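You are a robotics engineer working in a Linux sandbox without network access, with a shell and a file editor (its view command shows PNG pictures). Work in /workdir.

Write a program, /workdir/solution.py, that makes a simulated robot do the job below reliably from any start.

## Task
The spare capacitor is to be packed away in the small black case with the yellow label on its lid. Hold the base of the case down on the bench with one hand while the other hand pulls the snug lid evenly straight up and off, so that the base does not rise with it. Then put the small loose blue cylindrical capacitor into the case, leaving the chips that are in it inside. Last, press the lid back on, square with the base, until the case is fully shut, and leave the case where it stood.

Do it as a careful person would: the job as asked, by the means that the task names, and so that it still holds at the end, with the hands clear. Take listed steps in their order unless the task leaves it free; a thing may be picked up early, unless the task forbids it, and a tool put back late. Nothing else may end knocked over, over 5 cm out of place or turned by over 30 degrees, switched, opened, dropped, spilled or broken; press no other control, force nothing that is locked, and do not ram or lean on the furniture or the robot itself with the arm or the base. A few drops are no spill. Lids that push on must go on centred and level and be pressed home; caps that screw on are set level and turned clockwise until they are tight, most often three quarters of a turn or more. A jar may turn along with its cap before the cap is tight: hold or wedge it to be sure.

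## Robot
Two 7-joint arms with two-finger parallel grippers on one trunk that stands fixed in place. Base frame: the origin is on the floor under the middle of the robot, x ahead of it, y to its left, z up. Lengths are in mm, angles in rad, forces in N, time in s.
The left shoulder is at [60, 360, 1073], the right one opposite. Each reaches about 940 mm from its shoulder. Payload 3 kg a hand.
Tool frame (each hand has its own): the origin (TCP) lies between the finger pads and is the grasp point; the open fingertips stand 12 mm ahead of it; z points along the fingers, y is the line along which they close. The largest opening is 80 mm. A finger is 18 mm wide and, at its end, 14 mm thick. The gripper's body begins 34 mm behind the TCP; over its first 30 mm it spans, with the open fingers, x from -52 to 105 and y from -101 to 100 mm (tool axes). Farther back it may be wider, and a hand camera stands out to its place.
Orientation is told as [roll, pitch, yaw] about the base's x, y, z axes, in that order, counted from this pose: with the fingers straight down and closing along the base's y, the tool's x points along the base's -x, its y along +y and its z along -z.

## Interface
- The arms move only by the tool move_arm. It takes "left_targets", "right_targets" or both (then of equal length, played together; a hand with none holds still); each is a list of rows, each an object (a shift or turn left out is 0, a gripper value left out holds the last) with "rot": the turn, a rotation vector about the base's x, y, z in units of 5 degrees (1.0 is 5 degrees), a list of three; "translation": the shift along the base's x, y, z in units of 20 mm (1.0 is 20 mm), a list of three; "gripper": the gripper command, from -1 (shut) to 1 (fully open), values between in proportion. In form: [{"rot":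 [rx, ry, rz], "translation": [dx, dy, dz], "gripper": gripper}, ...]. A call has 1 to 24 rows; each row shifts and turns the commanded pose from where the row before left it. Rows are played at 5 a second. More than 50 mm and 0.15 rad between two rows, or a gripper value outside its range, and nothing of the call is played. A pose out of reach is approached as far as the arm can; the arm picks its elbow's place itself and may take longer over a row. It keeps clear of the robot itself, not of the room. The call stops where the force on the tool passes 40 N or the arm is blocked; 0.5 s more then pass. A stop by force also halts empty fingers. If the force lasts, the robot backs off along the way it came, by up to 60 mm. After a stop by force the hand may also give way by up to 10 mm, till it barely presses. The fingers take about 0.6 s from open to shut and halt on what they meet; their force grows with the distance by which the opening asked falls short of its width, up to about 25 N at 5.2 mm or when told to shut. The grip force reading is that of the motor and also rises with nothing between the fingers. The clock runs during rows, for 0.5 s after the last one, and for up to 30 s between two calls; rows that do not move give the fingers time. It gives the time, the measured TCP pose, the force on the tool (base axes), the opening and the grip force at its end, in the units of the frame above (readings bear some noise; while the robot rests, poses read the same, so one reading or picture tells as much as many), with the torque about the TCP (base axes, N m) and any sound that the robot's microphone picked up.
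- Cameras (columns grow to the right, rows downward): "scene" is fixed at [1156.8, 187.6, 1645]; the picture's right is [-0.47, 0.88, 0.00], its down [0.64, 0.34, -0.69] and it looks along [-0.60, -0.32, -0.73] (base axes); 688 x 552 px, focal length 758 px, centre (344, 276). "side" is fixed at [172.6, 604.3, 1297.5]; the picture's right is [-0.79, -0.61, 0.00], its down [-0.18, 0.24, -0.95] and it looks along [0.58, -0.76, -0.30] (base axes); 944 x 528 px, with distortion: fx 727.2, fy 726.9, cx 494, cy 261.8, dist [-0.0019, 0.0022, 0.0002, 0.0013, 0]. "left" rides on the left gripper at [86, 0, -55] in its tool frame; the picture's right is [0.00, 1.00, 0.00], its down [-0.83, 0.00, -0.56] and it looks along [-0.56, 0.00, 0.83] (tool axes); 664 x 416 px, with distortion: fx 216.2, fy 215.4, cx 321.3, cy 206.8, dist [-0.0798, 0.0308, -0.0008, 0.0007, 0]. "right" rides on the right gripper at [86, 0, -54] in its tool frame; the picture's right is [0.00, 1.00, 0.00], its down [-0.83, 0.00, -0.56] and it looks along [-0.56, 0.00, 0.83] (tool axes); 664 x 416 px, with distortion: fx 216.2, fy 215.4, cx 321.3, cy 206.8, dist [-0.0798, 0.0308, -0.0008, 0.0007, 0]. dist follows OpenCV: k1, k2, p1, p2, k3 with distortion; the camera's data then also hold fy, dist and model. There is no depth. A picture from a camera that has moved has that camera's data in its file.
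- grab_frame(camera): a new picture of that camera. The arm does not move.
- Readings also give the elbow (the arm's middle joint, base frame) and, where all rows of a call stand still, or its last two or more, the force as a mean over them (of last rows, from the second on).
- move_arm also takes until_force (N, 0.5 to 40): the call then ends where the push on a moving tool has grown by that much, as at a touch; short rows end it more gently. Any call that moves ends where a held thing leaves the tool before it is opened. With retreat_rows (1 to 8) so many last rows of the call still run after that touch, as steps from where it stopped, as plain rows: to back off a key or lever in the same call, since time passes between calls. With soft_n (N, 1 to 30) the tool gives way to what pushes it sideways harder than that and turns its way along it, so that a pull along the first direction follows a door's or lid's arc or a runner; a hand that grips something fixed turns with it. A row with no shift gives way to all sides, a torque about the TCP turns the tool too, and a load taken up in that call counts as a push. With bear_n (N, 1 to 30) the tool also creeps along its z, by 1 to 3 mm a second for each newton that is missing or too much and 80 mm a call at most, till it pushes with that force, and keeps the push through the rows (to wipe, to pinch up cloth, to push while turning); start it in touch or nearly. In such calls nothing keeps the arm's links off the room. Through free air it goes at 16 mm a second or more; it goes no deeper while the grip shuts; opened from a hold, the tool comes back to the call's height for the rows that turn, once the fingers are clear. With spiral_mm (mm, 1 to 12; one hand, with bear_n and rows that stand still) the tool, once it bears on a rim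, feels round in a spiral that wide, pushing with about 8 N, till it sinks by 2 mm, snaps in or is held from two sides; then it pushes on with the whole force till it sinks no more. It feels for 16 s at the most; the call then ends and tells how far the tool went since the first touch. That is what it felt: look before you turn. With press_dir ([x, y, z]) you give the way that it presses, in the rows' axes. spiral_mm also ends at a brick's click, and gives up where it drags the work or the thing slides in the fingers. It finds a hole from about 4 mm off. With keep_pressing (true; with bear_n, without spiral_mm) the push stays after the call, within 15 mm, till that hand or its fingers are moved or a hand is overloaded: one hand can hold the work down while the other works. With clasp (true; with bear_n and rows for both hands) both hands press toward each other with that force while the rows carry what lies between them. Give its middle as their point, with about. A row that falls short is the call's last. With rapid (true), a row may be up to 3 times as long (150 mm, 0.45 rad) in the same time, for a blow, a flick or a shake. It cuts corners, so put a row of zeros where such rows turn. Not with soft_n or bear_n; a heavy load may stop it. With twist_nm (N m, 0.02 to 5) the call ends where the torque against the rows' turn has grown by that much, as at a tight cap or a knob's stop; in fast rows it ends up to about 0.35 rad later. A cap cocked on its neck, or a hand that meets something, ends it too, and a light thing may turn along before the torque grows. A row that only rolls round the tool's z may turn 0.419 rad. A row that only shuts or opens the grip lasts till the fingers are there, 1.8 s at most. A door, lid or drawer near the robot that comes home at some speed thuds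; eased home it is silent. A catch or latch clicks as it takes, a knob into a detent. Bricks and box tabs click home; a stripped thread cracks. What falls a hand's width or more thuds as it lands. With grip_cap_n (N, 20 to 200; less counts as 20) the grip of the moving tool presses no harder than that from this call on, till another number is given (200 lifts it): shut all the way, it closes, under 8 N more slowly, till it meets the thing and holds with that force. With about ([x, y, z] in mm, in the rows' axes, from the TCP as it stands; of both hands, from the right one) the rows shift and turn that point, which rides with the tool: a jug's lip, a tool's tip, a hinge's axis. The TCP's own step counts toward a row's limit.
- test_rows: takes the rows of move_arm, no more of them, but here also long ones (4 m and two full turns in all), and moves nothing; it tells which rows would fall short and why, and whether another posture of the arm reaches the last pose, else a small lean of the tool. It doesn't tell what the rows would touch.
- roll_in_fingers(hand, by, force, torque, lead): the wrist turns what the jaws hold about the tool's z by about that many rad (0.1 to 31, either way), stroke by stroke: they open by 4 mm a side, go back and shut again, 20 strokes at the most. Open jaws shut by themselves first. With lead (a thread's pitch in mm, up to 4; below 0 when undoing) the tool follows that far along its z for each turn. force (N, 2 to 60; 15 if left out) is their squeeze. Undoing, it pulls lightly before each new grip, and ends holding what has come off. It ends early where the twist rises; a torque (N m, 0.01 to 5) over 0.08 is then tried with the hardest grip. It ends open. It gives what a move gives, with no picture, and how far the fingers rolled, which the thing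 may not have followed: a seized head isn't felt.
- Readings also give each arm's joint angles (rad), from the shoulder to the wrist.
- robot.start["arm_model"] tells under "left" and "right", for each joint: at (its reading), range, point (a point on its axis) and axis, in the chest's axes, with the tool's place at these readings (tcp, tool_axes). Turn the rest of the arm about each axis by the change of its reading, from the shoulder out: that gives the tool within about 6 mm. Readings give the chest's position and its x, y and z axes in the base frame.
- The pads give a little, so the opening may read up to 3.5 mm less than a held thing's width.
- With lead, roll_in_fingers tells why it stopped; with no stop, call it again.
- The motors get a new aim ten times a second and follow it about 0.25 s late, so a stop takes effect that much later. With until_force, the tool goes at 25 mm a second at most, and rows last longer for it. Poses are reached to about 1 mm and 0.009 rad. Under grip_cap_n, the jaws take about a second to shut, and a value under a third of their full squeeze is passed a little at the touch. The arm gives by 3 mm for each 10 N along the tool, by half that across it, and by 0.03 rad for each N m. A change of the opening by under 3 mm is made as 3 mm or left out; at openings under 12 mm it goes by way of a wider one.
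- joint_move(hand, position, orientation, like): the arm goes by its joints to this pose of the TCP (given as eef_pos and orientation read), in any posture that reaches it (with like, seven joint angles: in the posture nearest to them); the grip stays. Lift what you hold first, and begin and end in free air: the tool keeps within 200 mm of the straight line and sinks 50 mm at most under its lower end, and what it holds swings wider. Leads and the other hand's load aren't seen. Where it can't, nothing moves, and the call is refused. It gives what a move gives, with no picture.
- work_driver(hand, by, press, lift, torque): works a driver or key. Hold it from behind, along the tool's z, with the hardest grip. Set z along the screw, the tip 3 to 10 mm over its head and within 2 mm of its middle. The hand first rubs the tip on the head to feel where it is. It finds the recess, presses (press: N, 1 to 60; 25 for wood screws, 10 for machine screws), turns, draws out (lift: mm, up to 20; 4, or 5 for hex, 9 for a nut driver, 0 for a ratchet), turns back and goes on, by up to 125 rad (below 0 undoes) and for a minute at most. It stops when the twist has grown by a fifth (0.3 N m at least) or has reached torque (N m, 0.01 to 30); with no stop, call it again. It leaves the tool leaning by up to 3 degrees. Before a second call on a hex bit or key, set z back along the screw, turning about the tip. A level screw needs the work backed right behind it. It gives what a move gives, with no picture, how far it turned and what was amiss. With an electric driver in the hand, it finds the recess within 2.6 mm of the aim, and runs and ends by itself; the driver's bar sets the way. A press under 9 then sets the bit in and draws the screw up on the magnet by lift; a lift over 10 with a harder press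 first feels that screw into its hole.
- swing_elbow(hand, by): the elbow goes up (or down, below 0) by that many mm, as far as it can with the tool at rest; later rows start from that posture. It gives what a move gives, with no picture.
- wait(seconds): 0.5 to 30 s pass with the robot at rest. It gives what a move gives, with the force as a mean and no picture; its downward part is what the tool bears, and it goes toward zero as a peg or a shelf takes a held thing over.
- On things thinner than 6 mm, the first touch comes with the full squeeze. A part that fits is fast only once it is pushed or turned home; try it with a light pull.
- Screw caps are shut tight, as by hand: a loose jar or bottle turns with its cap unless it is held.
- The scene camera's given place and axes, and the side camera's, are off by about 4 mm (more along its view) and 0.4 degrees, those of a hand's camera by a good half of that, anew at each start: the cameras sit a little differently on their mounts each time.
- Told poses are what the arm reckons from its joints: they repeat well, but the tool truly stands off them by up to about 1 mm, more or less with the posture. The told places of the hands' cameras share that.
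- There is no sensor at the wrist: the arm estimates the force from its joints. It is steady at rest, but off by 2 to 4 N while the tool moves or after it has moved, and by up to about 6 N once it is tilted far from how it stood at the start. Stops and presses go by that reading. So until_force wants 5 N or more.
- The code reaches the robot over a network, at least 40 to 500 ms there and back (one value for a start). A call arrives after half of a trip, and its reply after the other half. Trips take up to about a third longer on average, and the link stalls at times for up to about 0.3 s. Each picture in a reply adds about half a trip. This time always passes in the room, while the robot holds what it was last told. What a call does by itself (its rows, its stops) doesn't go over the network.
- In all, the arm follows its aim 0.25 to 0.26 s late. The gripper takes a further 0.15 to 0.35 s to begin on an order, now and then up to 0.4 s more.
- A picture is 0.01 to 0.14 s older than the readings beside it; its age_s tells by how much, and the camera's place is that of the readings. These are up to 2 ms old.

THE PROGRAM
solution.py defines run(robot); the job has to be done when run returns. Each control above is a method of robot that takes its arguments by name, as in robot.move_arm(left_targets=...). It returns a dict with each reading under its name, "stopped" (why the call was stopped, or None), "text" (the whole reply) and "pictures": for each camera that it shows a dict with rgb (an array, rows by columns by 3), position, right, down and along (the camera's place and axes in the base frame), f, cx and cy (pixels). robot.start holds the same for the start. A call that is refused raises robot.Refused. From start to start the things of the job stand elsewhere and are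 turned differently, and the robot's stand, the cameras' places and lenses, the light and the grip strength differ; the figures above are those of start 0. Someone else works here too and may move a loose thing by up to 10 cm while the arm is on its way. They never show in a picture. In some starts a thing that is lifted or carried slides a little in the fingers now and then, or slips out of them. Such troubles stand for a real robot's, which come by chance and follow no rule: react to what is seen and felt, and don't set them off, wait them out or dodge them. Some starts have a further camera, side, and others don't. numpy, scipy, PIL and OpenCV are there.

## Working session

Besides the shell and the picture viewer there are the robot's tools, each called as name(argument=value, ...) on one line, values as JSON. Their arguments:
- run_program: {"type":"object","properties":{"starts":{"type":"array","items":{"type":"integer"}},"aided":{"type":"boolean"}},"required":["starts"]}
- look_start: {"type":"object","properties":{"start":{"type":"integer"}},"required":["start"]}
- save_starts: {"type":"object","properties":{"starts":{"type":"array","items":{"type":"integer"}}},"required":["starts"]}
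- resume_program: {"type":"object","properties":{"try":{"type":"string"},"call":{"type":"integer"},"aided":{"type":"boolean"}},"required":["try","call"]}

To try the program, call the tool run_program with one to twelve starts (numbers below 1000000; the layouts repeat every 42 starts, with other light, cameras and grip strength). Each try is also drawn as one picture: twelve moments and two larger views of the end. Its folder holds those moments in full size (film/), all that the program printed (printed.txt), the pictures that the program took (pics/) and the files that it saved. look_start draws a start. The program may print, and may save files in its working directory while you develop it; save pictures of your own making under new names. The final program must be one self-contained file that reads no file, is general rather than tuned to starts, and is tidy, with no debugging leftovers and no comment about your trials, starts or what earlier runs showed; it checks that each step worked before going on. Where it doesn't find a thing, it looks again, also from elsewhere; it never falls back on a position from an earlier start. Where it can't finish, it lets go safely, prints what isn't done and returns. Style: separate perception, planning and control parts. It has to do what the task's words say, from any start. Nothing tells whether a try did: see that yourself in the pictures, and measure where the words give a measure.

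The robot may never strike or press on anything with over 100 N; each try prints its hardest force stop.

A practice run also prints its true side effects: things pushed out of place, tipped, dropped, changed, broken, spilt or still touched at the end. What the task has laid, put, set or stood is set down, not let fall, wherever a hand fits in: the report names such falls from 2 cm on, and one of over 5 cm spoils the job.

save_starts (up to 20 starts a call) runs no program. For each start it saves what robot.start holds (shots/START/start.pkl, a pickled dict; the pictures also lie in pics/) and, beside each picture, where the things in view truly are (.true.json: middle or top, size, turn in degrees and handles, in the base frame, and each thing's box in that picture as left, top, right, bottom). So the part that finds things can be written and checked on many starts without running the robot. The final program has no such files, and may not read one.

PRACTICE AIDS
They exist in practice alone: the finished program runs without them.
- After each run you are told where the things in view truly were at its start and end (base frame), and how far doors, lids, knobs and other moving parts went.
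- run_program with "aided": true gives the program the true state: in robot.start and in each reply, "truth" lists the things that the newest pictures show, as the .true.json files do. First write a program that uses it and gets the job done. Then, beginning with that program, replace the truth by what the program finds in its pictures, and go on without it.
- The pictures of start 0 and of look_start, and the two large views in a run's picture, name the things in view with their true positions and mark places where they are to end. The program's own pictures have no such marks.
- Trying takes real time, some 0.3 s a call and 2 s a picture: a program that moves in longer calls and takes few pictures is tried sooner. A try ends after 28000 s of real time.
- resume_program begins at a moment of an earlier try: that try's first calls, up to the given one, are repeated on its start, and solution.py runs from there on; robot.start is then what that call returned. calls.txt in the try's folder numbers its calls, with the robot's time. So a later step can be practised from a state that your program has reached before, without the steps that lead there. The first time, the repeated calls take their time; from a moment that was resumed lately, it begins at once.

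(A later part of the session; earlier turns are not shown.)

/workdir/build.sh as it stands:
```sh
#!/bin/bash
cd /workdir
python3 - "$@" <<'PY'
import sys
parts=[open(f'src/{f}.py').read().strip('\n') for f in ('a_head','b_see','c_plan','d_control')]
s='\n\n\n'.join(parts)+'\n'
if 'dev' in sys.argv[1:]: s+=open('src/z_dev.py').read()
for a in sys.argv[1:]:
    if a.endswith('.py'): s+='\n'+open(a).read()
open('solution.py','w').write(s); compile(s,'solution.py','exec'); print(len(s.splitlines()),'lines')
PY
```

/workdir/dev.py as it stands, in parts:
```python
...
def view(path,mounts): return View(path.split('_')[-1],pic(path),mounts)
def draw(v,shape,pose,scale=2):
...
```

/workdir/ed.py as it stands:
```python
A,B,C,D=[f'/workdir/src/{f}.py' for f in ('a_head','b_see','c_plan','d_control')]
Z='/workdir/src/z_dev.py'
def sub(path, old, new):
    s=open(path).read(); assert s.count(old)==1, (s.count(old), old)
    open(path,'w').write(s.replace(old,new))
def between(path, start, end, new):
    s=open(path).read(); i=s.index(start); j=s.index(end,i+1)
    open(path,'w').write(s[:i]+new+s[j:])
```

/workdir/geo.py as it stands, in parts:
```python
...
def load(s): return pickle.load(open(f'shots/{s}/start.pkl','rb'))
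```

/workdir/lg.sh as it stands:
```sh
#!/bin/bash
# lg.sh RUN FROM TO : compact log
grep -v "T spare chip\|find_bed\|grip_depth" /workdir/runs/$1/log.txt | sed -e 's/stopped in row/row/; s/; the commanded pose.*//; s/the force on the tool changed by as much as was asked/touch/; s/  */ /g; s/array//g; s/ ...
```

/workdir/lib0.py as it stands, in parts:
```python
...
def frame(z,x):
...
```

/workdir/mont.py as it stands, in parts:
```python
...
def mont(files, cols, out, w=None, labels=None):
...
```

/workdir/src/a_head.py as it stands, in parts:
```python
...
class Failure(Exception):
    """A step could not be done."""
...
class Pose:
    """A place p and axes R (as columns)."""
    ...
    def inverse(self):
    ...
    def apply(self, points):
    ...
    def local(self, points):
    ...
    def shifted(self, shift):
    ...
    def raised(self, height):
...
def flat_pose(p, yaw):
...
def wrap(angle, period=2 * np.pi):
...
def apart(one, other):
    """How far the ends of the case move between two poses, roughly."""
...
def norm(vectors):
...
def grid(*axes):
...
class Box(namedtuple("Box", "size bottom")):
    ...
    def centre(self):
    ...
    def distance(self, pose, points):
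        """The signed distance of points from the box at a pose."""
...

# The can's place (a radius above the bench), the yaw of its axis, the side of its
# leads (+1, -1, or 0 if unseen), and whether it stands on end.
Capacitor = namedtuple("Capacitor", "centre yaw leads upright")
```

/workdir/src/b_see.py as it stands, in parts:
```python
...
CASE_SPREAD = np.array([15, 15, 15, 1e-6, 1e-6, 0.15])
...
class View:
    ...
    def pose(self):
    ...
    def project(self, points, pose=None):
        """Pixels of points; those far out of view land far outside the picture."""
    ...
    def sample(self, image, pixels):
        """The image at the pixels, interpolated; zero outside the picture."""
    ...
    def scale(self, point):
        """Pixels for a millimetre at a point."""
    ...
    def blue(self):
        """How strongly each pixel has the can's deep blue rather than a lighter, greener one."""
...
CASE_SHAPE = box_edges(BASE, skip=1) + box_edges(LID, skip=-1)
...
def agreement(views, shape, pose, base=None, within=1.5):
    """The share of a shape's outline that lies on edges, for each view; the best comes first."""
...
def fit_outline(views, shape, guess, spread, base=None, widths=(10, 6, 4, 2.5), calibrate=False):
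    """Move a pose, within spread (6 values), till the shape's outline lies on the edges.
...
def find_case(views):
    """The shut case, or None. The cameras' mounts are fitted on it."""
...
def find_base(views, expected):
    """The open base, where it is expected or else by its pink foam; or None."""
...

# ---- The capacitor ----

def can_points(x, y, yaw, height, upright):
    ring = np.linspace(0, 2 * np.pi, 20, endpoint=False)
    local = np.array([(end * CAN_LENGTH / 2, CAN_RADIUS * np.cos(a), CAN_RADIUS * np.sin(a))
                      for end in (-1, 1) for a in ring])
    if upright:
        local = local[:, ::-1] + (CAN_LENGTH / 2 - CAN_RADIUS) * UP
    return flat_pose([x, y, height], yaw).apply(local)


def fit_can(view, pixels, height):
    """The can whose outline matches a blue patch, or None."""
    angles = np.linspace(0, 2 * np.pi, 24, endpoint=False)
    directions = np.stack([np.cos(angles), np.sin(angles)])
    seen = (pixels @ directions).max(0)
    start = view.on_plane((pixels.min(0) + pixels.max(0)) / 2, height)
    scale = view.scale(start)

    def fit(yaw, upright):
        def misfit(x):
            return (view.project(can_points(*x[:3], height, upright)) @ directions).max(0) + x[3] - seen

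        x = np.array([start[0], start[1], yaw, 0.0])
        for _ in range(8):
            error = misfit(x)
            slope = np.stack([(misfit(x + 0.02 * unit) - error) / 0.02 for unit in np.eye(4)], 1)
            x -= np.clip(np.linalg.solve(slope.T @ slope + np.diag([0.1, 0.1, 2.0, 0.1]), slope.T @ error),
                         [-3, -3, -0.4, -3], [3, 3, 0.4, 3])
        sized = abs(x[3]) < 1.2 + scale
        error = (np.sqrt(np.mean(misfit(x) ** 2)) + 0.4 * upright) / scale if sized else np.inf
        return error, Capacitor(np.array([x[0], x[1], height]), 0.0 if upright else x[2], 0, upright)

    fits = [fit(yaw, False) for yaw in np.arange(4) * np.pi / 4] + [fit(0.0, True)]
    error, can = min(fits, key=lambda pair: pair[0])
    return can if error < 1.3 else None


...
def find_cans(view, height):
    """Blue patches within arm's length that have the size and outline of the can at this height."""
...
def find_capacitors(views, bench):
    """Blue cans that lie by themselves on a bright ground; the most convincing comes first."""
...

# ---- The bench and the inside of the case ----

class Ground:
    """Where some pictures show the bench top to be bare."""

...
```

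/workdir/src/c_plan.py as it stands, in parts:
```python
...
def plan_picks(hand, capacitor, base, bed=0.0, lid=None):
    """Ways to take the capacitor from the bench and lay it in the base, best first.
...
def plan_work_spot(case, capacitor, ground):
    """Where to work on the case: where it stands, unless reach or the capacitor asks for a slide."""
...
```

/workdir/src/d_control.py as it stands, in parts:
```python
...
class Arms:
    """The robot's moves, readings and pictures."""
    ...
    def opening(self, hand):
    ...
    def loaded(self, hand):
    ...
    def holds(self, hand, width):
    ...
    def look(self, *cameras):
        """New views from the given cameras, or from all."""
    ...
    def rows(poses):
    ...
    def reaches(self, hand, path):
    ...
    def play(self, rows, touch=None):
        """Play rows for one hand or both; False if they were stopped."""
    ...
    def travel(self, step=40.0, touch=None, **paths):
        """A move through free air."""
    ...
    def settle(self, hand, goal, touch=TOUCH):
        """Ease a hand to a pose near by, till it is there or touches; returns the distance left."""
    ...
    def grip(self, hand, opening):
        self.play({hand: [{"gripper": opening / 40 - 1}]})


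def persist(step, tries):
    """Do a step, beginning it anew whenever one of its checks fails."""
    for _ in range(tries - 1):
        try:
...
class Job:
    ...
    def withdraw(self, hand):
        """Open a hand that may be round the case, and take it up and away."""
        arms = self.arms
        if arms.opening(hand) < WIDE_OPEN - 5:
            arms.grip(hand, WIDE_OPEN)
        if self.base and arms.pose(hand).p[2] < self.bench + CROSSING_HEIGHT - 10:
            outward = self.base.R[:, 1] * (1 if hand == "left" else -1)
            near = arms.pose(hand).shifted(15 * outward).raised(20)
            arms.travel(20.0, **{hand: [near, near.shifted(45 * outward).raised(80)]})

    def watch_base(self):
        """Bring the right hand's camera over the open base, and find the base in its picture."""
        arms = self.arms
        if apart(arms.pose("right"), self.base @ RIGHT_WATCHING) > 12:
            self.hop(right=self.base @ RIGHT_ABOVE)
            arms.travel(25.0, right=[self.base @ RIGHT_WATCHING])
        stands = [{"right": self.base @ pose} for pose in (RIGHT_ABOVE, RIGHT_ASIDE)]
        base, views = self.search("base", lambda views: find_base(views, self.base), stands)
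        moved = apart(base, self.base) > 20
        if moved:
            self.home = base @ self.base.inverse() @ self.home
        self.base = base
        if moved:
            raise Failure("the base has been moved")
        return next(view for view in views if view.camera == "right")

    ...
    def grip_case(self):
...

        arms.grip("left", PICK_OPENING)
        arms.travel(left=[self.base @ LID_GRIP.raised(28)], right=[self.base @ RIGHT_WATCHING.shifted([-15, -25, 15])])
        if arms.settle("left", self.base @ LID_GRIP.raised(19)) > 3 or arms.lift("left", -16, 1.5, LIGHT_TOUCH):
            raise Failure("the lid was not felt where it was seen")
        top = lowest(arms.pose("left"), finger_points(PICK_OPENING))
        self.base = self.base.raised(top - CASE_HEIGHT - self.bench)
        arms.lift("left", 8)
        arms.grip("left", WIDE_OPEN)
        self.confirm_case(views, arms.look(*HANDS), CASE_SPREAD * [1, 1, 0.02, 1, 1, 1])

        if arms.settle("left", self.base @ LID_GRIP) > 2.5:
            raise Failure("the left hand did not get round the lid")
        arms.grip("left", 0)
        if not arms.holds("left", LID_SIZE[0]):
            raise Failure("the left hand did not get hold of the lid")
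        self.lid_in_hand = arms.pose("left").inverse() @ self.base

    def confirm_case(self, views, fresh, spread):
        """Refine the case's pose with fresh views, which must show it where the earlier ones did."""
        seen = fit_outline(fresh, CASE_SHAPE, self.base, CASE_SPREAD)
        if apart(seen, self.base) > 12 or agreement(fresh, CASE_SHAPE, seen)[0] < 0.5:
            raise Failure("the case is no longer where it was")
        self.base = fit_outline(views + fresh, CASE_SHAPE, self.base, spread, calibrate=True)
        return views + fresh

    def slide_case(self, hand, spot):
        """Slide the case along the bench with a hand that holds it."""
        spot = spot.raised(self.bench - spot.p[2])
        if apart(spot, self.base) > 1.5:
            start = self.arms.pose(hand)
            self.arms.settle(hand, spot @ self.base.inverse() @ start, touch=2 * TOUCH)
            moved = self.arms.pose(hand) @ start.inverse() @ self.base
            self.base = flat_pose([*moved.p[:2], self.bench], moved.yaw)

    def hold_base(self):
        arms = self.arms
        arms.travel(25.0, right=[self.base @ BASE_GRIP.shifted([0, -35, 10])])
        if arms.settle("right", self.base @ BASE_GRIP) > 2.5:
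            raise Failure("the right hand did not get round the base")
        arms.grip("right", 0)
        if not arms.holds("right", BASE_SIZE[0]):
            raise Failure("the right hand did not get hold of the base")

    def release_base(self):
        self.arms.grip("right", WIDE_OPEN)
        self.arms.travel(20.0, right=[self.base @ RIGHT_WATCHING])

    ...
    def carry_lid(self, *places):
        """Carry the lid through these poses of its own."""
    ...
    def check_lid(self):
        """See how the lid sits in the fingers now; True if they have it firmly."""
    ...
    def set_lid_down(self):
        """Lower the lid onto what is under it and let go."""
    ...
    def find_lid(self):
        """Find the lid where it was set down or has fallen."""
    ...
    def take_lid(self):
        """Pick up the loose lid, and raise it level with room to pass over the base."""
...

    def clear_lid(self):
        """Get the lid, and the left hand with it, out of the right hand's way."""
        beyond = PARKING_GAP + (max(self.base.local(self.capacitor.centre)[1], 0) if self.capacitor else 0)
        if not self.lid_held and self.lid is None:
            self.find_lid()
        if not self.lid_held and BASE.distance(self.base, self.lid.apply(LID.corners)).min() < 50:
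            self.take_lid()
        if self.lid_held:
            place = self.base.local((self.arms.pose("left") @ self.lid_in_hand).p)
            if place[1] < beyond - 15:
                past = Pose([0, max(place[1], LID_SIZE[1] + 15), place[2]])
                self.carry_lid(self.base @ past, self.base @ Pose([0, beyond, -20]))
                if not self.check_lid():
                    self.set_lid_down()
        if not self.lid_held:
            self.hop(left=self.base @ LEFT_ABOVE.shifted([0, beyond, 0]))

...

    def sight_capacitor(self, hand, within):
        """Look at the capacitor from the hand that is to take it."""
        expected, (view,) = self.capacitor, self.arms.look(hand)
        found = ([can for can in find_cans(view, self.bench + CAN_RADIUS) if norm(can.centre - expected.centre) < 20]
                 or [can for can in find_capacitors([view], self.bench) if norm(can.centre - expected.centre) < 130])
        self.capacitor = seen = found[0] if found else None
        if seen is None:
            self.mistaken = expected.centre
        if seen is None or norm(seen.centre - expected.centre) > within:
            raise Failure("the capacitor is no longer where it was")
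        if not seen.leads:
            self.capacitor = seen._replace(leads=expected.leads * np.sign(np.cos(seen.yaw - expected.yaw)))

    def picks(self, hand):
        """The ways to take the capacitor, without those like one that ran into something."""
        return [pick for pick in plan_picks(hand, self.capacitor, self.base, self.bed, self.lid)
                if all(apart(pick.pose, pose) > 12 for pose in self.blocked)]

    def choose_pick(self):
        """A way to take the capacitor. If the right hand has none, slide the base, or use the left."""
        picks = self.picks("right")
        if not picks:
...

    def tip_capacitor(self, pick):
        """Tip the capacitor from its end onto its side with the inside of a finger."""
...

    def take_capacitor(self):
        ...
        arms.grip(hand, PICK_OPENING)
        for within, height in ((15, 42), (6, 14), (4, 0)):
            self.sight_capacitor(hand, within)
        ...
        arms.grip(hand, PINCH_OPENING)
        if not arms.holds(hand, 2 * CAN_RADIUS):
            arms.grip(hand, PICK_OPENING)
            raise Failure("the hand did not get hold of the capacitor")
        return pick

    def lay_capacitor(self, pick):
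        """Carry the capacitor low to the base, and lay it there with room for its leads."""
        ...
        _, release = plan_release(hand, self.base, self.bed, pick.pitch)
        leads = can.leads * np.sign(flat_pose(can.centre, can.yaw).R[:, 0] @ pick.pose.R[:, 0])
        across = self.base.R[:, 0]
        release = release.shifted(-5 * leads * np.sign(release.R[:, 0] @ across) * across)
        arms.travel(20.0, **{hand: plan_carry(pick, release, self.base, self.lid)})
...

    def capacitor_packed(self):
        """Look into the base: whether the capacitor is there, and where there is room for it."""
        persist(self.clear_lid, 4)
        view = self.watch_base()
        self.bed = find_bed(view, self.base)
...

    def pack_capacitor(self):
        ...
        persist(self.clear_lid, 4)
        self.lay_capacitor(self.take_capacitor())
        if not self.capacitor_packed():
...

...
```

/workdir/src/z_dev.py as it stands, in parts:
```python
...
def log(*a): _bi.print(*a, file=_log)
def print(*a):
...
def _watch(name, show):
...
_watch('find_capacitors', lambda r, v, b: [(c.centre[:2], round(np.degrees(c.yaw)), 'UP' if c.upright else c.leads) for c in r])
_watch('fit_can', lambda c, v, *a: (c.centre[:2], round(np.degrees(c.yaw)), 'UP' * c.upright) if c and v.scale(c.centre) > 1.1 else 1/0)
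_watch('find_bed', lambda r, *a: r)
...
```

View /workdir/v/a.png

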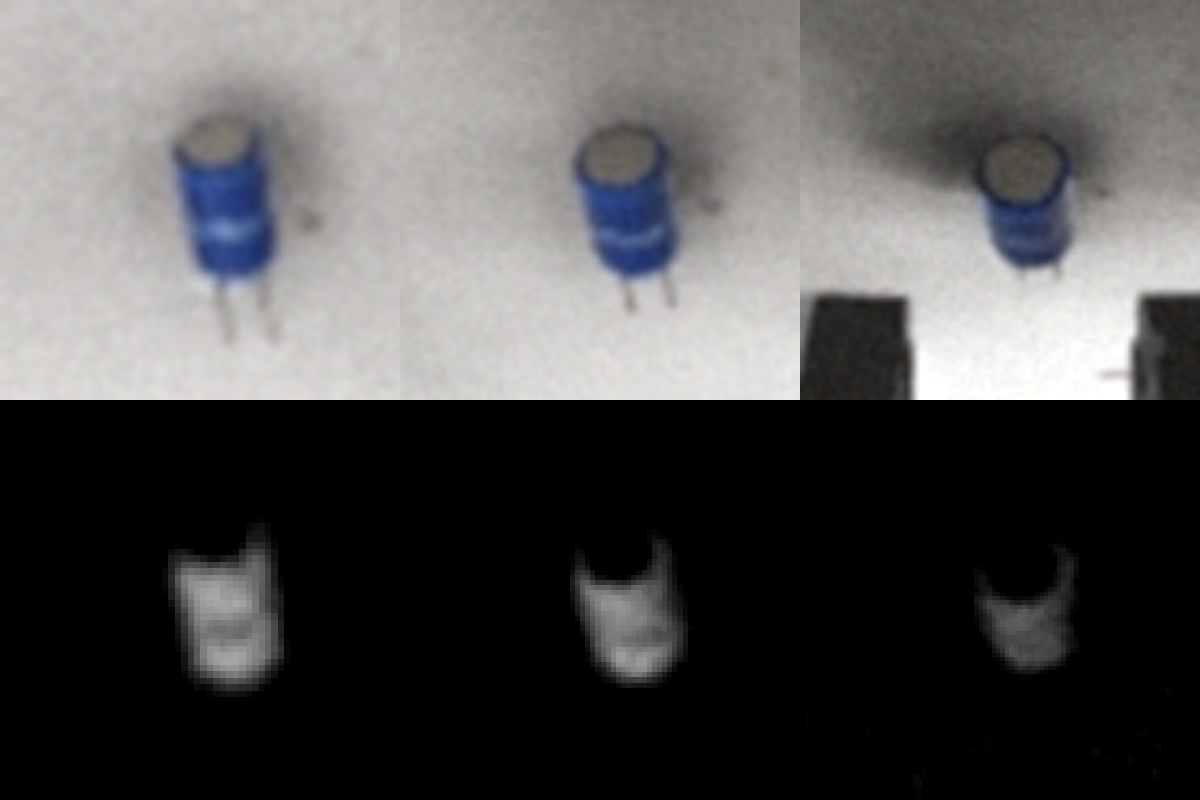

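```bash
cd /workdir && cp src/b_see.py /tmp/b_old.py && python3 - <<'EOF'
from ed import *
between(B,'def can_points','def fit_can','''def blue_rims(frame, upright, eye):
    """Points round the ends of the can's blue sleeve, as seen from eye.

    The leads are on the frame's +x side. The top is bare metal, so where it
    faces the eye only the near half of its rim counts.
    """
    ahead, aside, above = frame.local(eye)
    rims = []
    for end in (-1, 1):
        arc = 1.85 if end < 0 and ahead < -CAN_LENGTH / 2 and not upright else np.pi
        angles = np.arctan2(above, aside) + np.linspace(-arc, arc, 21)
        rims += [(end * CAN_LENGTH / 2, CAN_RADIUS * np.cos(a), CAN_RADIUS * np.sin(a)) for a in angles]
    rims = np.array(rims)
    return frame.apply(rims[:, ::-1] + (CAN_LENGTH / 2 - CAN_RADIUS) * UP if upright else rims)


''')
sub(B,'''            return (view.project(can_points(*x[:3], height, upright)) @ directions).max(0) + x[3] - seen
''','''            rims = blue_rims(flat_pose([x[0], x[1], height], x[2]), upright, camera.p)
            return (view.project(rims, camera) @ directions).max(0) + x[3] - seen
''')
sub(B,'''    scale = view.scale(start)

''','''    scale, camera = view.scale(start), view.pose

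''')
sub(B,'np.arange(4) * np.pi / 4] + [fit(0.0, True)]','np.arange(8) * np.pi / 4] + [fit(0.0, True)]')
EOF
cat > t8.py <<'EOF'
import sys
from dev import *
if len(sys.argv)>1 and sys.argv[1]=='old': exec(open('/tmp/b_old.py').read())
import re
from multiprocessing import Pool
def run(d):
    L=open(d+'/log.txt').read()
    T=np.array([[float(x) for x in m.split()] for m in re.findall(r'T spare capacitor \[(.*)\]',L)]); T=T[T[:,2]<857]
    fs=sorted(glob.glob(d+'/pics/*.png')); fs=[f for f in fs if not os.path.basename(f).startswith('000')]
    mounts={}; 
    V=[view(f[:-4],mounts) for f in fs[:10]]
    ncam=len({v.camera for v in V}); V=V[:2*ncam+2]
    case=find_case(V[:ncam]); case=fit_outline(V,CASE_SHAPE,case.raised(850-case.p[2]),CASE_SPREAD*[1,1,.02,1,1,1],calibrate=True)
    out=[]
    for f in fs:
        if not f.endswith('right.png'): continue
        v=view(f[:-4],mounts)
        for c in find_cans(v,855.):
            y=np.radians(T[:,3]); ax=np.stack([np.cos(y),np.sin(y)],1); C=T[:,:2]+7*ax
            i=norm(C-c.centre[:2]).argmin(); e=c.centre[:2]-C[i]
            i=np.flatnonzero(norm(C-C[i])<8)[0]; e=c.centre[:2]-C[i]
            if norm(e)<12:
                rel=np.cos(c.yaw-y[i])
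                out.append((v.scale(c.centre),e@ax[i],e@[-ax[i][1],ax[i][0]],np.degrees(wrap(c.yaw-y[i],np.pi)),rel<0,-c.leads*np.sign(rel),c.upright, (v.pose.p[:2]-C[i])@ax[i]/norm(v.pose.p-c.centre)))
    return out
ds=sorted(glob.glob('runs/018*')+glob.glob('runs/009*'))
with Pool(2) as p: R=np.array(sum(p.map(run,ds),[]),float)
for lo,hi in ((0,1.2),(1.2,1.6),(1.6,1.95),(1.95,9)):
  for name,m in (('top faces',R[:,7]>0.3),('side',abs(R[:,7])<=0.3),('leads face',R[:,7]<-0.3)):
    r=R[(R[:,0]>=lo)&(R[:,0]<hi)&m]
    if len(r): print(lo,name,len(r),'along %.1f+-%.1f across %.1f+-%.1f yaw %.1f+-%.1f'%(r[:,1].mean(),r[:,1].std(),r[:,2].mean(),r[:,2].std(),r[:,3].mean(),r[:,3].std()),'polarity',int(r[:,4].sum()),'wires right/wrong',(r[:,5]>0).sum(),(r[:,5]<0).sum(),'upright',int(r[:,6].sum()))
EOF
time python3 t8.py old; python3 t8.py
```

```text
0 top faces 14 along -1.5+-2.1 across 0.4+-1.0 yaw 2.1+-12.7 polarity 9 wires right/wrong 0 0 upright 0
0 side 26 along -0.2+-1.3 across 0.5+-1.9 yaw -2.9+-6.5 polarity 13 wires right/wrong 0 0 upright 0
0 leads face 10 along 0.3+-0.9 across -0.6+-0.7 yaw 0.5+-1.4 polarity 6 wires right/wrong 0 0 upright 0
1.2 top faces 13 along -2.0+-1.4 across 0.6+-0.8 yaw -0.5+-1.5 polarity 8 wires right/wrong 9 0 upright 0
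1.2 side 10 along 0.3+-1.1 across -0.1+-1.0 yaw -1.3+-3.0 polarity 5 wires right/wrong 6 0 upright 0
1.2 leads face 16 along 0.3+-1.0 across -0.6+-0.6 yaw 0.1+-1.5 polarity 4 wires right/wrong 14 0 upright 0
1.6 top faces 12 along -2.6+-2.3 across 0.4+-0.4 yaw -0.5+-1.9 polarity 9 wires right/wrong 11 0 upright 0
1.6 side 7 along 0.4+-1.5 across -0.4+-1.0 yaw 3.0+-8.4 polarity 2 wires right/wrong 4 0 upright 0
1.6 leads face 9 along -0.3+-1.2 across -0.0+-0.8 yaw -0.8+-1.2 polarity 2 wires right/wrong 5 1 upright 0
1.95 top faces 1 along -6.1+-0.0 across 0.3+-0.0 yaw -2.2+-0.0 polarity 1 wires right/wrong 1 0 upright 0
0 top faces 14 along -1.1+-1.8 across 0.4+-1.0 yaw 0.1+-5.2 polarity 12 wires right/wrong 0 0 upright 0
0 side 26 along -0.2+-1.3 across 0.5+-1.9 yaw -2.9+-6.4 polarity 12 wires right/wrong 0 0 upright 0
0 leads face 10 along 0.2+-0.9 across -0.6+-0.7 yaw 0.5+-1.4 polarity 5 wires right/wrong 0 0 upright 0
1.2 top faces 13 along -1.7+-1.3 across 0.6+-0.8 yaw -0.5+-1.2 polarity 12 wires right/wrong 9 0 upright 0
1.2 side 10 along 0.3+-1.1 across -0.1+-1.0 yaw -1.2+-2.9 polarity 2 wires right/wrong 6 0 upright 0
1.2 leads face 16 along 0.2+-1.0 across -0.7+-0.6 yaw 0.0+-1.5 polarity 12 wires right/wrong 14 0 upright 0
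1.6 top faces 11 along -2.1+-2.1 across 0.4+-0.4 yaw -0.8+-1.2 polarity 11 wires right/wrong 10 0 upright 0
1.6 side 7 along 0.4+-1.5 across -0.4+-1.0 yaw 3.0+-8.4 polarity 4 wires right/wrong 4 0 upright 0
1.6 leads face 9 along -0.6+-1.5 across -0.0+-0.8 yaw -1.0+-1.5 polarity 7 wires right/wrong 5 1 upright 0
1.95 top faces 2 along -2.3+-1.9 across 0.1+-0.1 yaw 1.2+-0.8 polarity 2 wires right/wrong 2 0 upright 0
real	0m21.562s
user	0m41.211s
sys	0m0.473s
```

```bash
cd /workdir && for a in 1.5 1.25; do sed -i "s/arc = [0-9.]* if end/arc = $a if end/" src/b_see.py; echo arc $a; python3 t8.py | grep -v "side"; done
```

```text
arc 1.5
0 top faces 14 along -0.6+-1.6 across 0.4+-1.0 yaw 0.2+-5.0 polarity 12 wires right/wrong 0 0 upright 0
0 leads face 10 along 0.1+-1.0 across -0.6+-0.7 yaw 0.5+-1.3 polarity 5 wires right/wrong 0 0 upright 0
1.2 top faces 13 along -1.2+-1.2 across 0.6+-0.8 yaw -0.3+-0.9 polarity 12 wires right/wrong 10 0 upright 0
1.2 leads face 16 along 0.1+-1.1 across -0.7+-0.6 yaw 0.0+-1.5 polarity 12 wires right/wrong 14 0 upright 0
1.6 top faces 11 along -1.4+-1.7 across 0.4+-0.4 yaw -0.5+-1.3 polarity 11 wires right/wrong 10 0 upright 0
1.6 leads face 9 along -0.8+-1.9 across -0.0+-0.8 yaw -0.9+-1.5 polarity 7 wires right/wrong 5 1 upright 0
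1.95 top faces 5 along -3.5+-2.5 across 0.0+-0.4 yaw 1.8+-1.5 polarity 5 wires right/wrong 5 0 upright 0
arc 1.25
0 top faces 14 along -0.2+-1.5 across 0.4+-0.9 yaw 1.8+-6.0 polarity 13 wires right/wrong 0 0 upright 0
0 leads face 10 along -0.1+-1.1 across -0.6+-0.7 yaw 0.5+-1.3 polarity 5 wires right/wrong 0 0 upright 0
1.2 top faces 13 along -0.8+-1.1 across 0.5+-0.8 yaw -0.5+-1.0 polarity 12 wires right/wrong 10 0 upright 0
1.2 leads face 16 along 0.0+-1.1 across -0.7+-0.6 yaw 0.0+-1.5 polarity 12 wires right/wrong 14 0 upright 0
1.6 top faces 11 along -0.7+-1.5 across 0.4+-0.4 yaw -0.4+-1.0 polarity 11 wires right/wrong 10 0 upright 0
1.6 leads face 9 along -1.0+-2.2 across -0.0+-0.9 yaw -0.8+-1.5 polarity 7 wires right/wrong 6 1 upright 0
1.95 top faces 5 along -2.1+-2.4 across 0.1+-0.3 yaw 1.8+-1.9 polarity 5 wires right/wrong 5 0 upright 0
```

```bash
cd /workdir && sed -i "s/arc = [0-9.]* if end/arc = 1.35 if end/" src/b_see.py; cat > t6.py <<'EOF'
from dev import *
fs=[f for f in sorted(glob.glob('runs/018_start12/pics/*.png')) if not os.path.basename(f).startswith('000')]
print([os.path.basename(f) for f in fs[:18]])
m={}; V=[view(f[:-4],m) for f in fs[:8]]
c=find_case(V[:4]); print(c.p, {k:v*[1,1,1,57,57,57,1] for k,v in m.items()})
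s=fit_outline(V[4:],CASE_SHAPE,c,CASE_SPREAD); print(s.p,np.degrees(s.yaw),[ (v.camera,agreement([v],CASE_SHAPE,s)) for v in V[4:]])
ims=[]
for v in V:
    im=draw(v,CASE_SHAPE,c if v in V[:4] else s,3); px=v.project(c.p+[0,0,26])*3; x,y=np.clip(px.astype(int),170,np.array(im.shape[1::-1])-170)
    ims.append(im[y-170:y+170,x-170:x+170])
mont(ims,4,'v/a.png')
EOF
python3 t6.py
```

```text
['001_scene.png', '002_right.png', '003_left.png', '004_side.png', '007_scene.png', '008_right.png', '009_left.png', '010_side.png', '011_scene.png', '012_right.png', '013_left.png', '014_side.png', '016_scene.png', '017_right.png', '018_left.png', '019_side.png', '027_left.png', '028_right.png']
[775.    98.86 848.62] {'left': array([ 1.04, -0.63,  0.35,  0.1 ,  0.16, -0.02, -0.04]), 'right': array([-1.14,  1.24,  0.01, -0.13, -0.07,  0.13, -0.24]), 'scene': array([-0.51, -0.88,  5.53,  0.12, -0.14, -0.04,  0.1 ]), 'side': array([ 0.42, -0.42,  0.64, -0.12,  0.16, -0.  , -0.08])}
[777.63 100.02 849.66] -0.16501872494979508 [('scene', [np.float64(0.35526315789473684)]), ('right', [np.float64(0.4)]), ('left', [np.float64(0.2978723404255319)]), ('side', [np.float64(0.3411764705882353)])]
```

View /workdir/v/a.png

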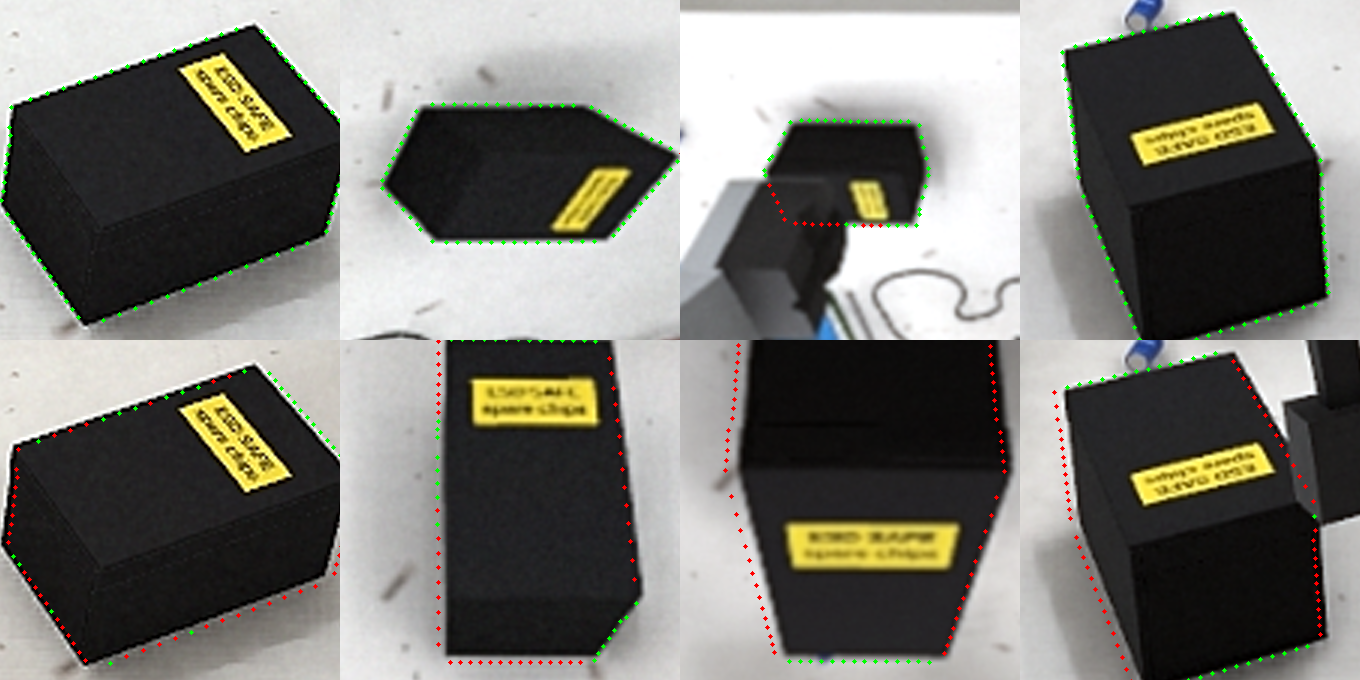

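```bash
cd /workdir && python3 - <<'EOF'
from ed import *
between(D,'    def confirm_case','    def slide_case','''    def confirm_case(self, views, fresh, spread):
        """Refine the case's pose with fresh views, which must show it where the earlier ones did."""
        seen = fit_outline(fresh, CASE_SHAPE, self.base, CASE_SPREAD)
        if apart(seen, self.base) < 12 and agreement(fresh, CASE_SHAPE, seen, within=5)[0] > 0.5:
            self.base = fit_outline(views + fresh, CASE_SHAPE, self.base, spread, calibrate=True)
            if agreement(fresh, CASE_SHAPE, self.base)[0] > 0.6:
                return views + fresh
        raise Failure("the case is no longer where it was")

''')
sub(D,'''        arms.travel(25.0, right=[self.base @ BASE_GRIP.shifted([0, -35, 10])])
''','''        arms.open("right")
        arms.travel(25.0, right=[self.base @ BASE_GRIP.shifted([0, -35, 10])])
''')
sub(D,'''        self.play({hand: [{"gripper": opening / 40 - 1}]})
''','''        self.play({hand: [{"gripper": opening / 40 - 1}]})

    def open(self, hand):
        if self.opening(hand) < WIDE_OPEN - 5:
            self.grip(hand, WIDE_OPEN)
''')
sub(D,'''        if arms.opening(hand) < WIDE_OPEN - 5:
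            arms.grip(hand, WIDE_OPEN)
        if self.base''','''        arms.open(hand)
        if self.base''')
s=open(D).read()
s=s.replace('arms.grip("left", WIDE_OPEN)','arms.open("left")').replace('arms.grip("right", WIDE_OPEN)','arms.open("right")')
open(D,'w').write(s)
between(D,'    def sight_capacitor','    def picks','''    def sight_capacitor(self, hand, within):
        """Look at the capacitor from the hand that is to take it."""
        expected, (view,) = self.capacitor, self.arms.look(hand)
        self.capacitor = find_again(view, expected)
        if self.capacitor is None:
            self.mistaken = expected.centre
        if self.capacitor is None or norm(self.capacitor.centre - expected.centre) > within:
            raise Failure("the capacitor is no longer where it was")

''')
sub(B,'''

# ---- The bench and the inside of the case ----
''','''

def find_again(view, known):
    """A capacitor that was seen before, where it lay or moved a little way; or None."""
    height = known.centre[2]
    for can in find_cans(view, height):
        if norm(can.centre - known.centre) < 20:
            return can._replace(leads=can.leads + known.leads * np.cos(can.yaw - known.yaw))
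    sleeve = flat_pose(known.centre, known.yaw).apply(grid(np.arange(-6, 7), np.arange(-3, 4), [2]))
    if (view.sample(view.blue(), view.project(sleeve)) > 14).mean() > 0.5:
        return known
    moved = [can for can in find_capacitors([view], height - CAN_RADIUS) if norm(can.centre - known.centre) < 130]
    return moved[0] if moved else None


# ---- The bench and the inside of the case ----
''')
sub(A,'''the side of its
# leads (+1, -1, or 0 if unseen), and''','''the side of its
# leads (as votes for or against that way), and''')
sub(D,'((15, 42), (6, 14), (4, 0))','((15, 42), (8, 14), (7, 0))')
sub(D,'''        leads = can.leads * np.sign(flat_pose(can.centre, can.yaw).R[:, 0] @ pick.pose.R[:, 0])
''','''        leads = np.clip(can.leads, -1, 1) * np.sign(flat_pose(can.centre, can.yaw).R[:, 0] @ pick.pose.R[:, 0])
''')
sub(D,'release.shifted(-5 * leads','release.shifted(-4 * leads')
sub(Z,"_watch('fit_can', lambda c, v, *a: (c.centre[:2], round(np.degrees(c.yaw)), 'UP' * c.upright) if c and v.scale(c.centre) > 1.1 else 1/0)","_watch('find_again', lambda c, v, k: (c.centre[:2], round(np.degrees(c.yaw)), 'UP' * c.upright, round(c.leads, 1), 'KEPT' * (c is k)))")
EOF
./lg.sh 018_start10 215 300 | grep -v "hop\|watch_base\|find_base\|lies_in\|fit_can" | head -60
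```

```text
 ~ find_held_lid [812.96 307.79 875.81] rot [ 0.04 0.07 -0.24] change [ 0.19 0.58 -0.38] [0.94 0.73 0.6 0. ]
 #263 test every row is in reach
 #267 t335 grip<take_capacitor | R [852.6, 34.3, 957.2] Fz0.0 o24.0 g0.0
 #269 t339 settle<take_capacitor | R [848.8, 36.3, 909.0] Fz0.2 o24.0 g0.1
 #271 t342 settle<take_capacitor | R [848.7, 35.2, 879.9] Fz1.2 o24.0 g0.0
 #273 t344 settle<take_capacitor | R [849.1, 35.8, 867.1] Fz1.4 o24.0 g0.0 STOP: row 6 (right hand): touch
 #274 t346 grip<take_capacitor | R [848.9, 36.0, 867.0] Fz1.0 o9.0 g20.4
 T spare capacitor [847. 35. 856. 34. 116.]
 #275 t349 travel<lay_capacitor | R [813.1, 133.9, 913.4] Fz0.1 o9.0 g20.6
 T spare capacitor [813. 133. 903. 6. 118.]
 #276 t351 settle<lay_capacitor | R [813.3, 133.7, 899.5] Fz0.4 o9.0 g20.1
 T spare capacitor [814. 133. 889. 6. 118.]
 #277 t352 grip<lay_capacitor | R [813.5, 132.9, 899.2] Fz-0.1 o16.6 g0.0
 T spare capacitor [820. 135. 889. 5. 139.]
 #278 t353 travel<lay_capacitor | R [813.3, 134.0, 928.9] Fz0.2 o16.6 g0.0
 #286 t368 travel<carry_lid | L [813.3, 264.3, 920.5] Fz-1.6 o57.0 g29.8
 T chip case lid [813. 263. 910. -1. 0.]
 ~ find_held_lid [813.06 262.68 910.71] rot [-0.04 0.17 -1.22] change [-0.32 -0.27 0.5 ] [0.89 0.85 0.72 0.15]
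 #291 t371 travel<carry_lid | L [812.3, 264.7, 919.5] Fz1.0 o57.0 g29.7
 #298 t377 travel<carry_lid | L [811.7, 151.0, 919.9] Fz0.9 o57.0 g30.1
 T chip case lid [812. 149. 910. -1. 0.]
 ~ find_held_lid [811.35 149.08 909.66] rot [ 0.43 0.25 -1.23] change [-0.17 -0.04 -0.45] [0.91 0.88 0.59 0.56]
 #303 t381 settle<press_lid | L [810.8, 151.1, 910.8] Fz-1.5 o57.0 g30.0
 T chip case lid [811. 150. 901. -1. 0.]
 #304 t382 lift<press_lid | L [810.8, 151.2, 907.5] Fz2.2 o57.0 g29.8
 T chip case lid [811. 150. 897. -1. 0.]
 #305 t383 lift<press_lid | L [811.0, 151.2, 907.4] Fz7.0 o57.0 g30.0
 #306 t384 lift<press_lid | L [811.4, 151.4, 907.1] Fz10.4 o57.0 g30.2
 #307 t386 lift<press_lid | L [811.5, 151.3, 906.3] Fz13.9 o57.0 g30.1 TEXT: heard: snap
 #308 t387 lift<press_lid | L [811.2, 150.9, 906.4] Fz1.8 o57.0 g30.1
 #309 t388 travel<leave_case | R [809.7, 23.2, 976.1] Fz1.2 o16.6 g0.0
 #310 t392 settle<slide_case | L [828.4, 100.4, 906.3] Fz-0.7 o57.0 g30.0
 T black chip case [829. 99. 870. 0. 0.]
 T spare capacitor [838. 84. 889. 6. 139.]
 T chip case lid [829. 99. 896. 0. 0.]
 #311 t393 grip<withdraw | L [828.5, 100.5, 906.3] Fz-0.7 o80.0 g0.1
 #312 t395 travel<withdraw | L [828.0, 160.4, 1006.3] Fz-2.1 o80.0 g0.0
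## The capacitor is in the case, and the case is shut where it stood.
```

```bash
cd /workdir && python3 - <<'EOF'
from ed import *
sub(D,'''        moved = apart(base, self.base) > 20
        if moved:
            self.home = base @ self.base.inverse() @ self.home
        self.base = base
        if moved:
''','''        moved, self.base = apart(base, self.base), base
        if moved > 20:
''')
between(D,'    def clear_lid','    # ---- The capacitor','''    def clear_lid(self, *places):
        """Get the lid, and the left hand with it, clear of the base and of these places."""
        beyond = PARKING_GAP + self.base.local([self.base.p, *places])[:, 1].max()
        if not self.lid_held and self.lid is None:
            self.find_lid()
        if not self.lid_held and BASE.distance(self.base, self.lid.apply(LID.corners)).min() < 50:
            self.take_lid()
        if self.lid_held:
            place = self.base.local((self.arms.pose("left") @ self.lid_in_hand).p)
            if place[1] < beyond - 15:
                past = Pose([0, max(place[1], LID_SIZE[1] + 15), place[2]])
                self.carry_lid(self.base @ past, self.base @ Pose([0, beyond, -20]))
                if not self.check_lid():
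                    self.set_lid_down()
        aside = self.base @ LEFT_ABOVE.shifted([0, beyond, 0])
        if not self.lid_held and apart(self.arms.pose("left"), aside) > 15:
            self.hop(left=aside)

''')
between(D,'    def choose_pick','    def tip_capacitor','''    def make_room(self):
        """Slide the base to where it lets the right hand get at the capacitor, if there is such a spot."""
        spot = plan_work_spot(self.base, self.capacitor, self.ground)
        free = self.lid is None or BASE.distance(spot, self.lid.apply(LID.corners)).min() > 30
        if free and plan_picks("right", self.capacitor, spot):
            capacitor, self.capacitor = self.capacitor, None
            self.clear_lid(spot.p)
            self.watch_base()
            self.hold_base()
            self.slide_case("right", spot)
            self.release_base()
            self.watch_base()
            self.capacitor = capacitor

    def choose_pick(self):
        """A way to take the capacitor. If the right hand has none, slide the base, or use the left."""
        if not self.picks("right"):
            self.make_room()
        picks = self.picks("right")
        if picks:
            self.clear_lid(self.capacitor.centre)
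        elif self.picks("left"):
            if self.lid_held:
                self.set_lid_down()
            self.hop(right=self.base @ RIGHT_ASIDE)
            picks = self.picks("left")
        for pick in picks[:40:4]:
            if self.arms.reaches(pick.hand, [pick.pose.raised(40), pick.pose]):
                return pick
        self.mistaken, self.capacitor = self.capacitor.centre, None
        raise Failure("no hand can get at the capacitor")

''')
sub(D,'''        persist(self.clear_lid, 4)
        self.lay_capacitor(''','''        self.lay_capacitor(''')
sub(D,'''        if not arms.holds(hand, 2 * CAN_RADIUS):
            raise Failure("the capacitor has slipped out of the fingers")
        arms.settle(hand, release, LIGHT_TOUCH)
''','''        base = find_base(arms.look(), self.base)
        if base and apart(base, self.base) > 3:
            shift, self.base = base @ self.base.inverse(), base
            release = shift @ release
            arms.travel(10.0, **{hand: [shift @ arms.pose(hand)]})
        if not arms.holds(hand, 2 * CAN_RADIUS):
            raise Failure("the capacitor has slipped out of the fingers")
        arms.settle(hand, release, LIGHT_TOUCH)
''')
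EOF
cat > exp8.py <<'EOF'
# emulated troubles, chosen by the start's capacitor position (dev only)
import os
_plan = eval(open('/workdir/plan.txt').read())
_start = int(os.getcwd().rstrip('/').split('start')[-1]) if 'start' in os.getcwd() else None
log('cwd', os.getcwd())
EOF
echo "{}" > plan.txt; ./build.sh dev; cat start0/pics/000_scene.json | head -c 600; python3 -c "
import pickle
d=pickle.load(open('shots/3/start.pkl','rb')); print(d.keys())"
```

```text
1556 lines
{"position": [1156.8, 187.6, 1645.0], "right": [-0.472, 0.8816, 0.0], "down": [0.6417, 0.3436, -0.6856], "along": [-0.6045, -0.3237, -0.7279], "f": 758.3, "cx": 344.0, "cy": 276.0, "age_s": 0.08}dict_keys(['stopped', 'text', 'clock', 'left_eef_pos', 'left_orientation', 'left_contact_force', 'left_ft_torque', 'left_opening', 'left_grasp_force', 'left_joint angles', 'left_elbow', 'right_eef_pos', 'right_orientation', 'right_contact_force', 'right_ft_torque', 'right_opening', 'right_grasp_force', 'right_joint angles', 'right_elbow', 'chest position', 'chest axes', 'pictures', 'arm_model'])
```

```bash
cd /workdir && cat > exp8.py <<'EOF'
# emulated troubles taken from a queue (dev only)
import fcntl
with open('/workdir/queue.txt', 'r+') as _f:
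    fcntl.flock(_f, fcntl.LOCK_EX); _q = _f.read().split('\n'); _f.seek(0); _f.truncate(); _f.write('\n'.join(_q[1:]))
_plan = eval(_q[0] or '{}')
log('## Trying emulation', _plan)
_jobs = []
_init = Job.__init__
def __init__(s, robot):
    _init(s, robot); _jobs.append(s)
    if _plan.get('noside') and 'side' in s.arms.cameras: s.arms.cameras.remove('side')
Job.__init__ = __init__
_play = Arms.play
def play(s, rows, touch=None):
    job = _jobs[0]; stack = [x.name for x in _tb.extract_stack()]
    for key, hand, inside, where in (('lid_out', 'left', 'clear_lid', 'carry_lid'), ('lid_back', 'left', 'bring_lid', 'carry_lid'), ('can', 'right', 'lay_capacitor', 'travel')):
        if key in _plan and inside in stack and where in stack and hand in rows and s.loaded(hand):
            p = s.pose(hand).p.copy()
            for i, row in enumerate(rows[hand]):
                q = p + 20 * np.array(row.get('translation', [0, 0, 0]))
                f = (lambda x: job.base.local(x)[1]) if hand == 'left' else (lambda x: norm(job.base.local(x)[:2]))
                a, b = f(p) - _plan[key], f(q) - _plan[key]
                if a * b <= 0 and a != b:
                    t = a / (a - b); _plan.pop(key)
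                    _play(s, {hand: rows[hand][:i] + [{k: [t * x for x in v] for k, v in row.items()}]}, touch)
                    _play(s, {hand: [{'gripper': s.opening(hand) / 40 - 1 + 0.25}]}); _play(s, {hand: [{'gripper': -1 if hand == 'left' else 7.5 / 40 - 1}]})
                    s.reading = dict(s.reading, stopped='emulated drop'); return False
                p = q
    return _play(s, rows, touch)
Arms.play = play
EOF
cat > queue.txt <<'EOF'
{'lid_out': 8}
{'lid_out': 35, 'noside': 1}
{'lid_out': 62}
{'lid_out': 110, 'noside': 1}
{'lid_back': 85, 'noside': 1}
{'lid_back': 55}
EOF
./build.sh dev exp8.py
```

```text
1587 lines
```

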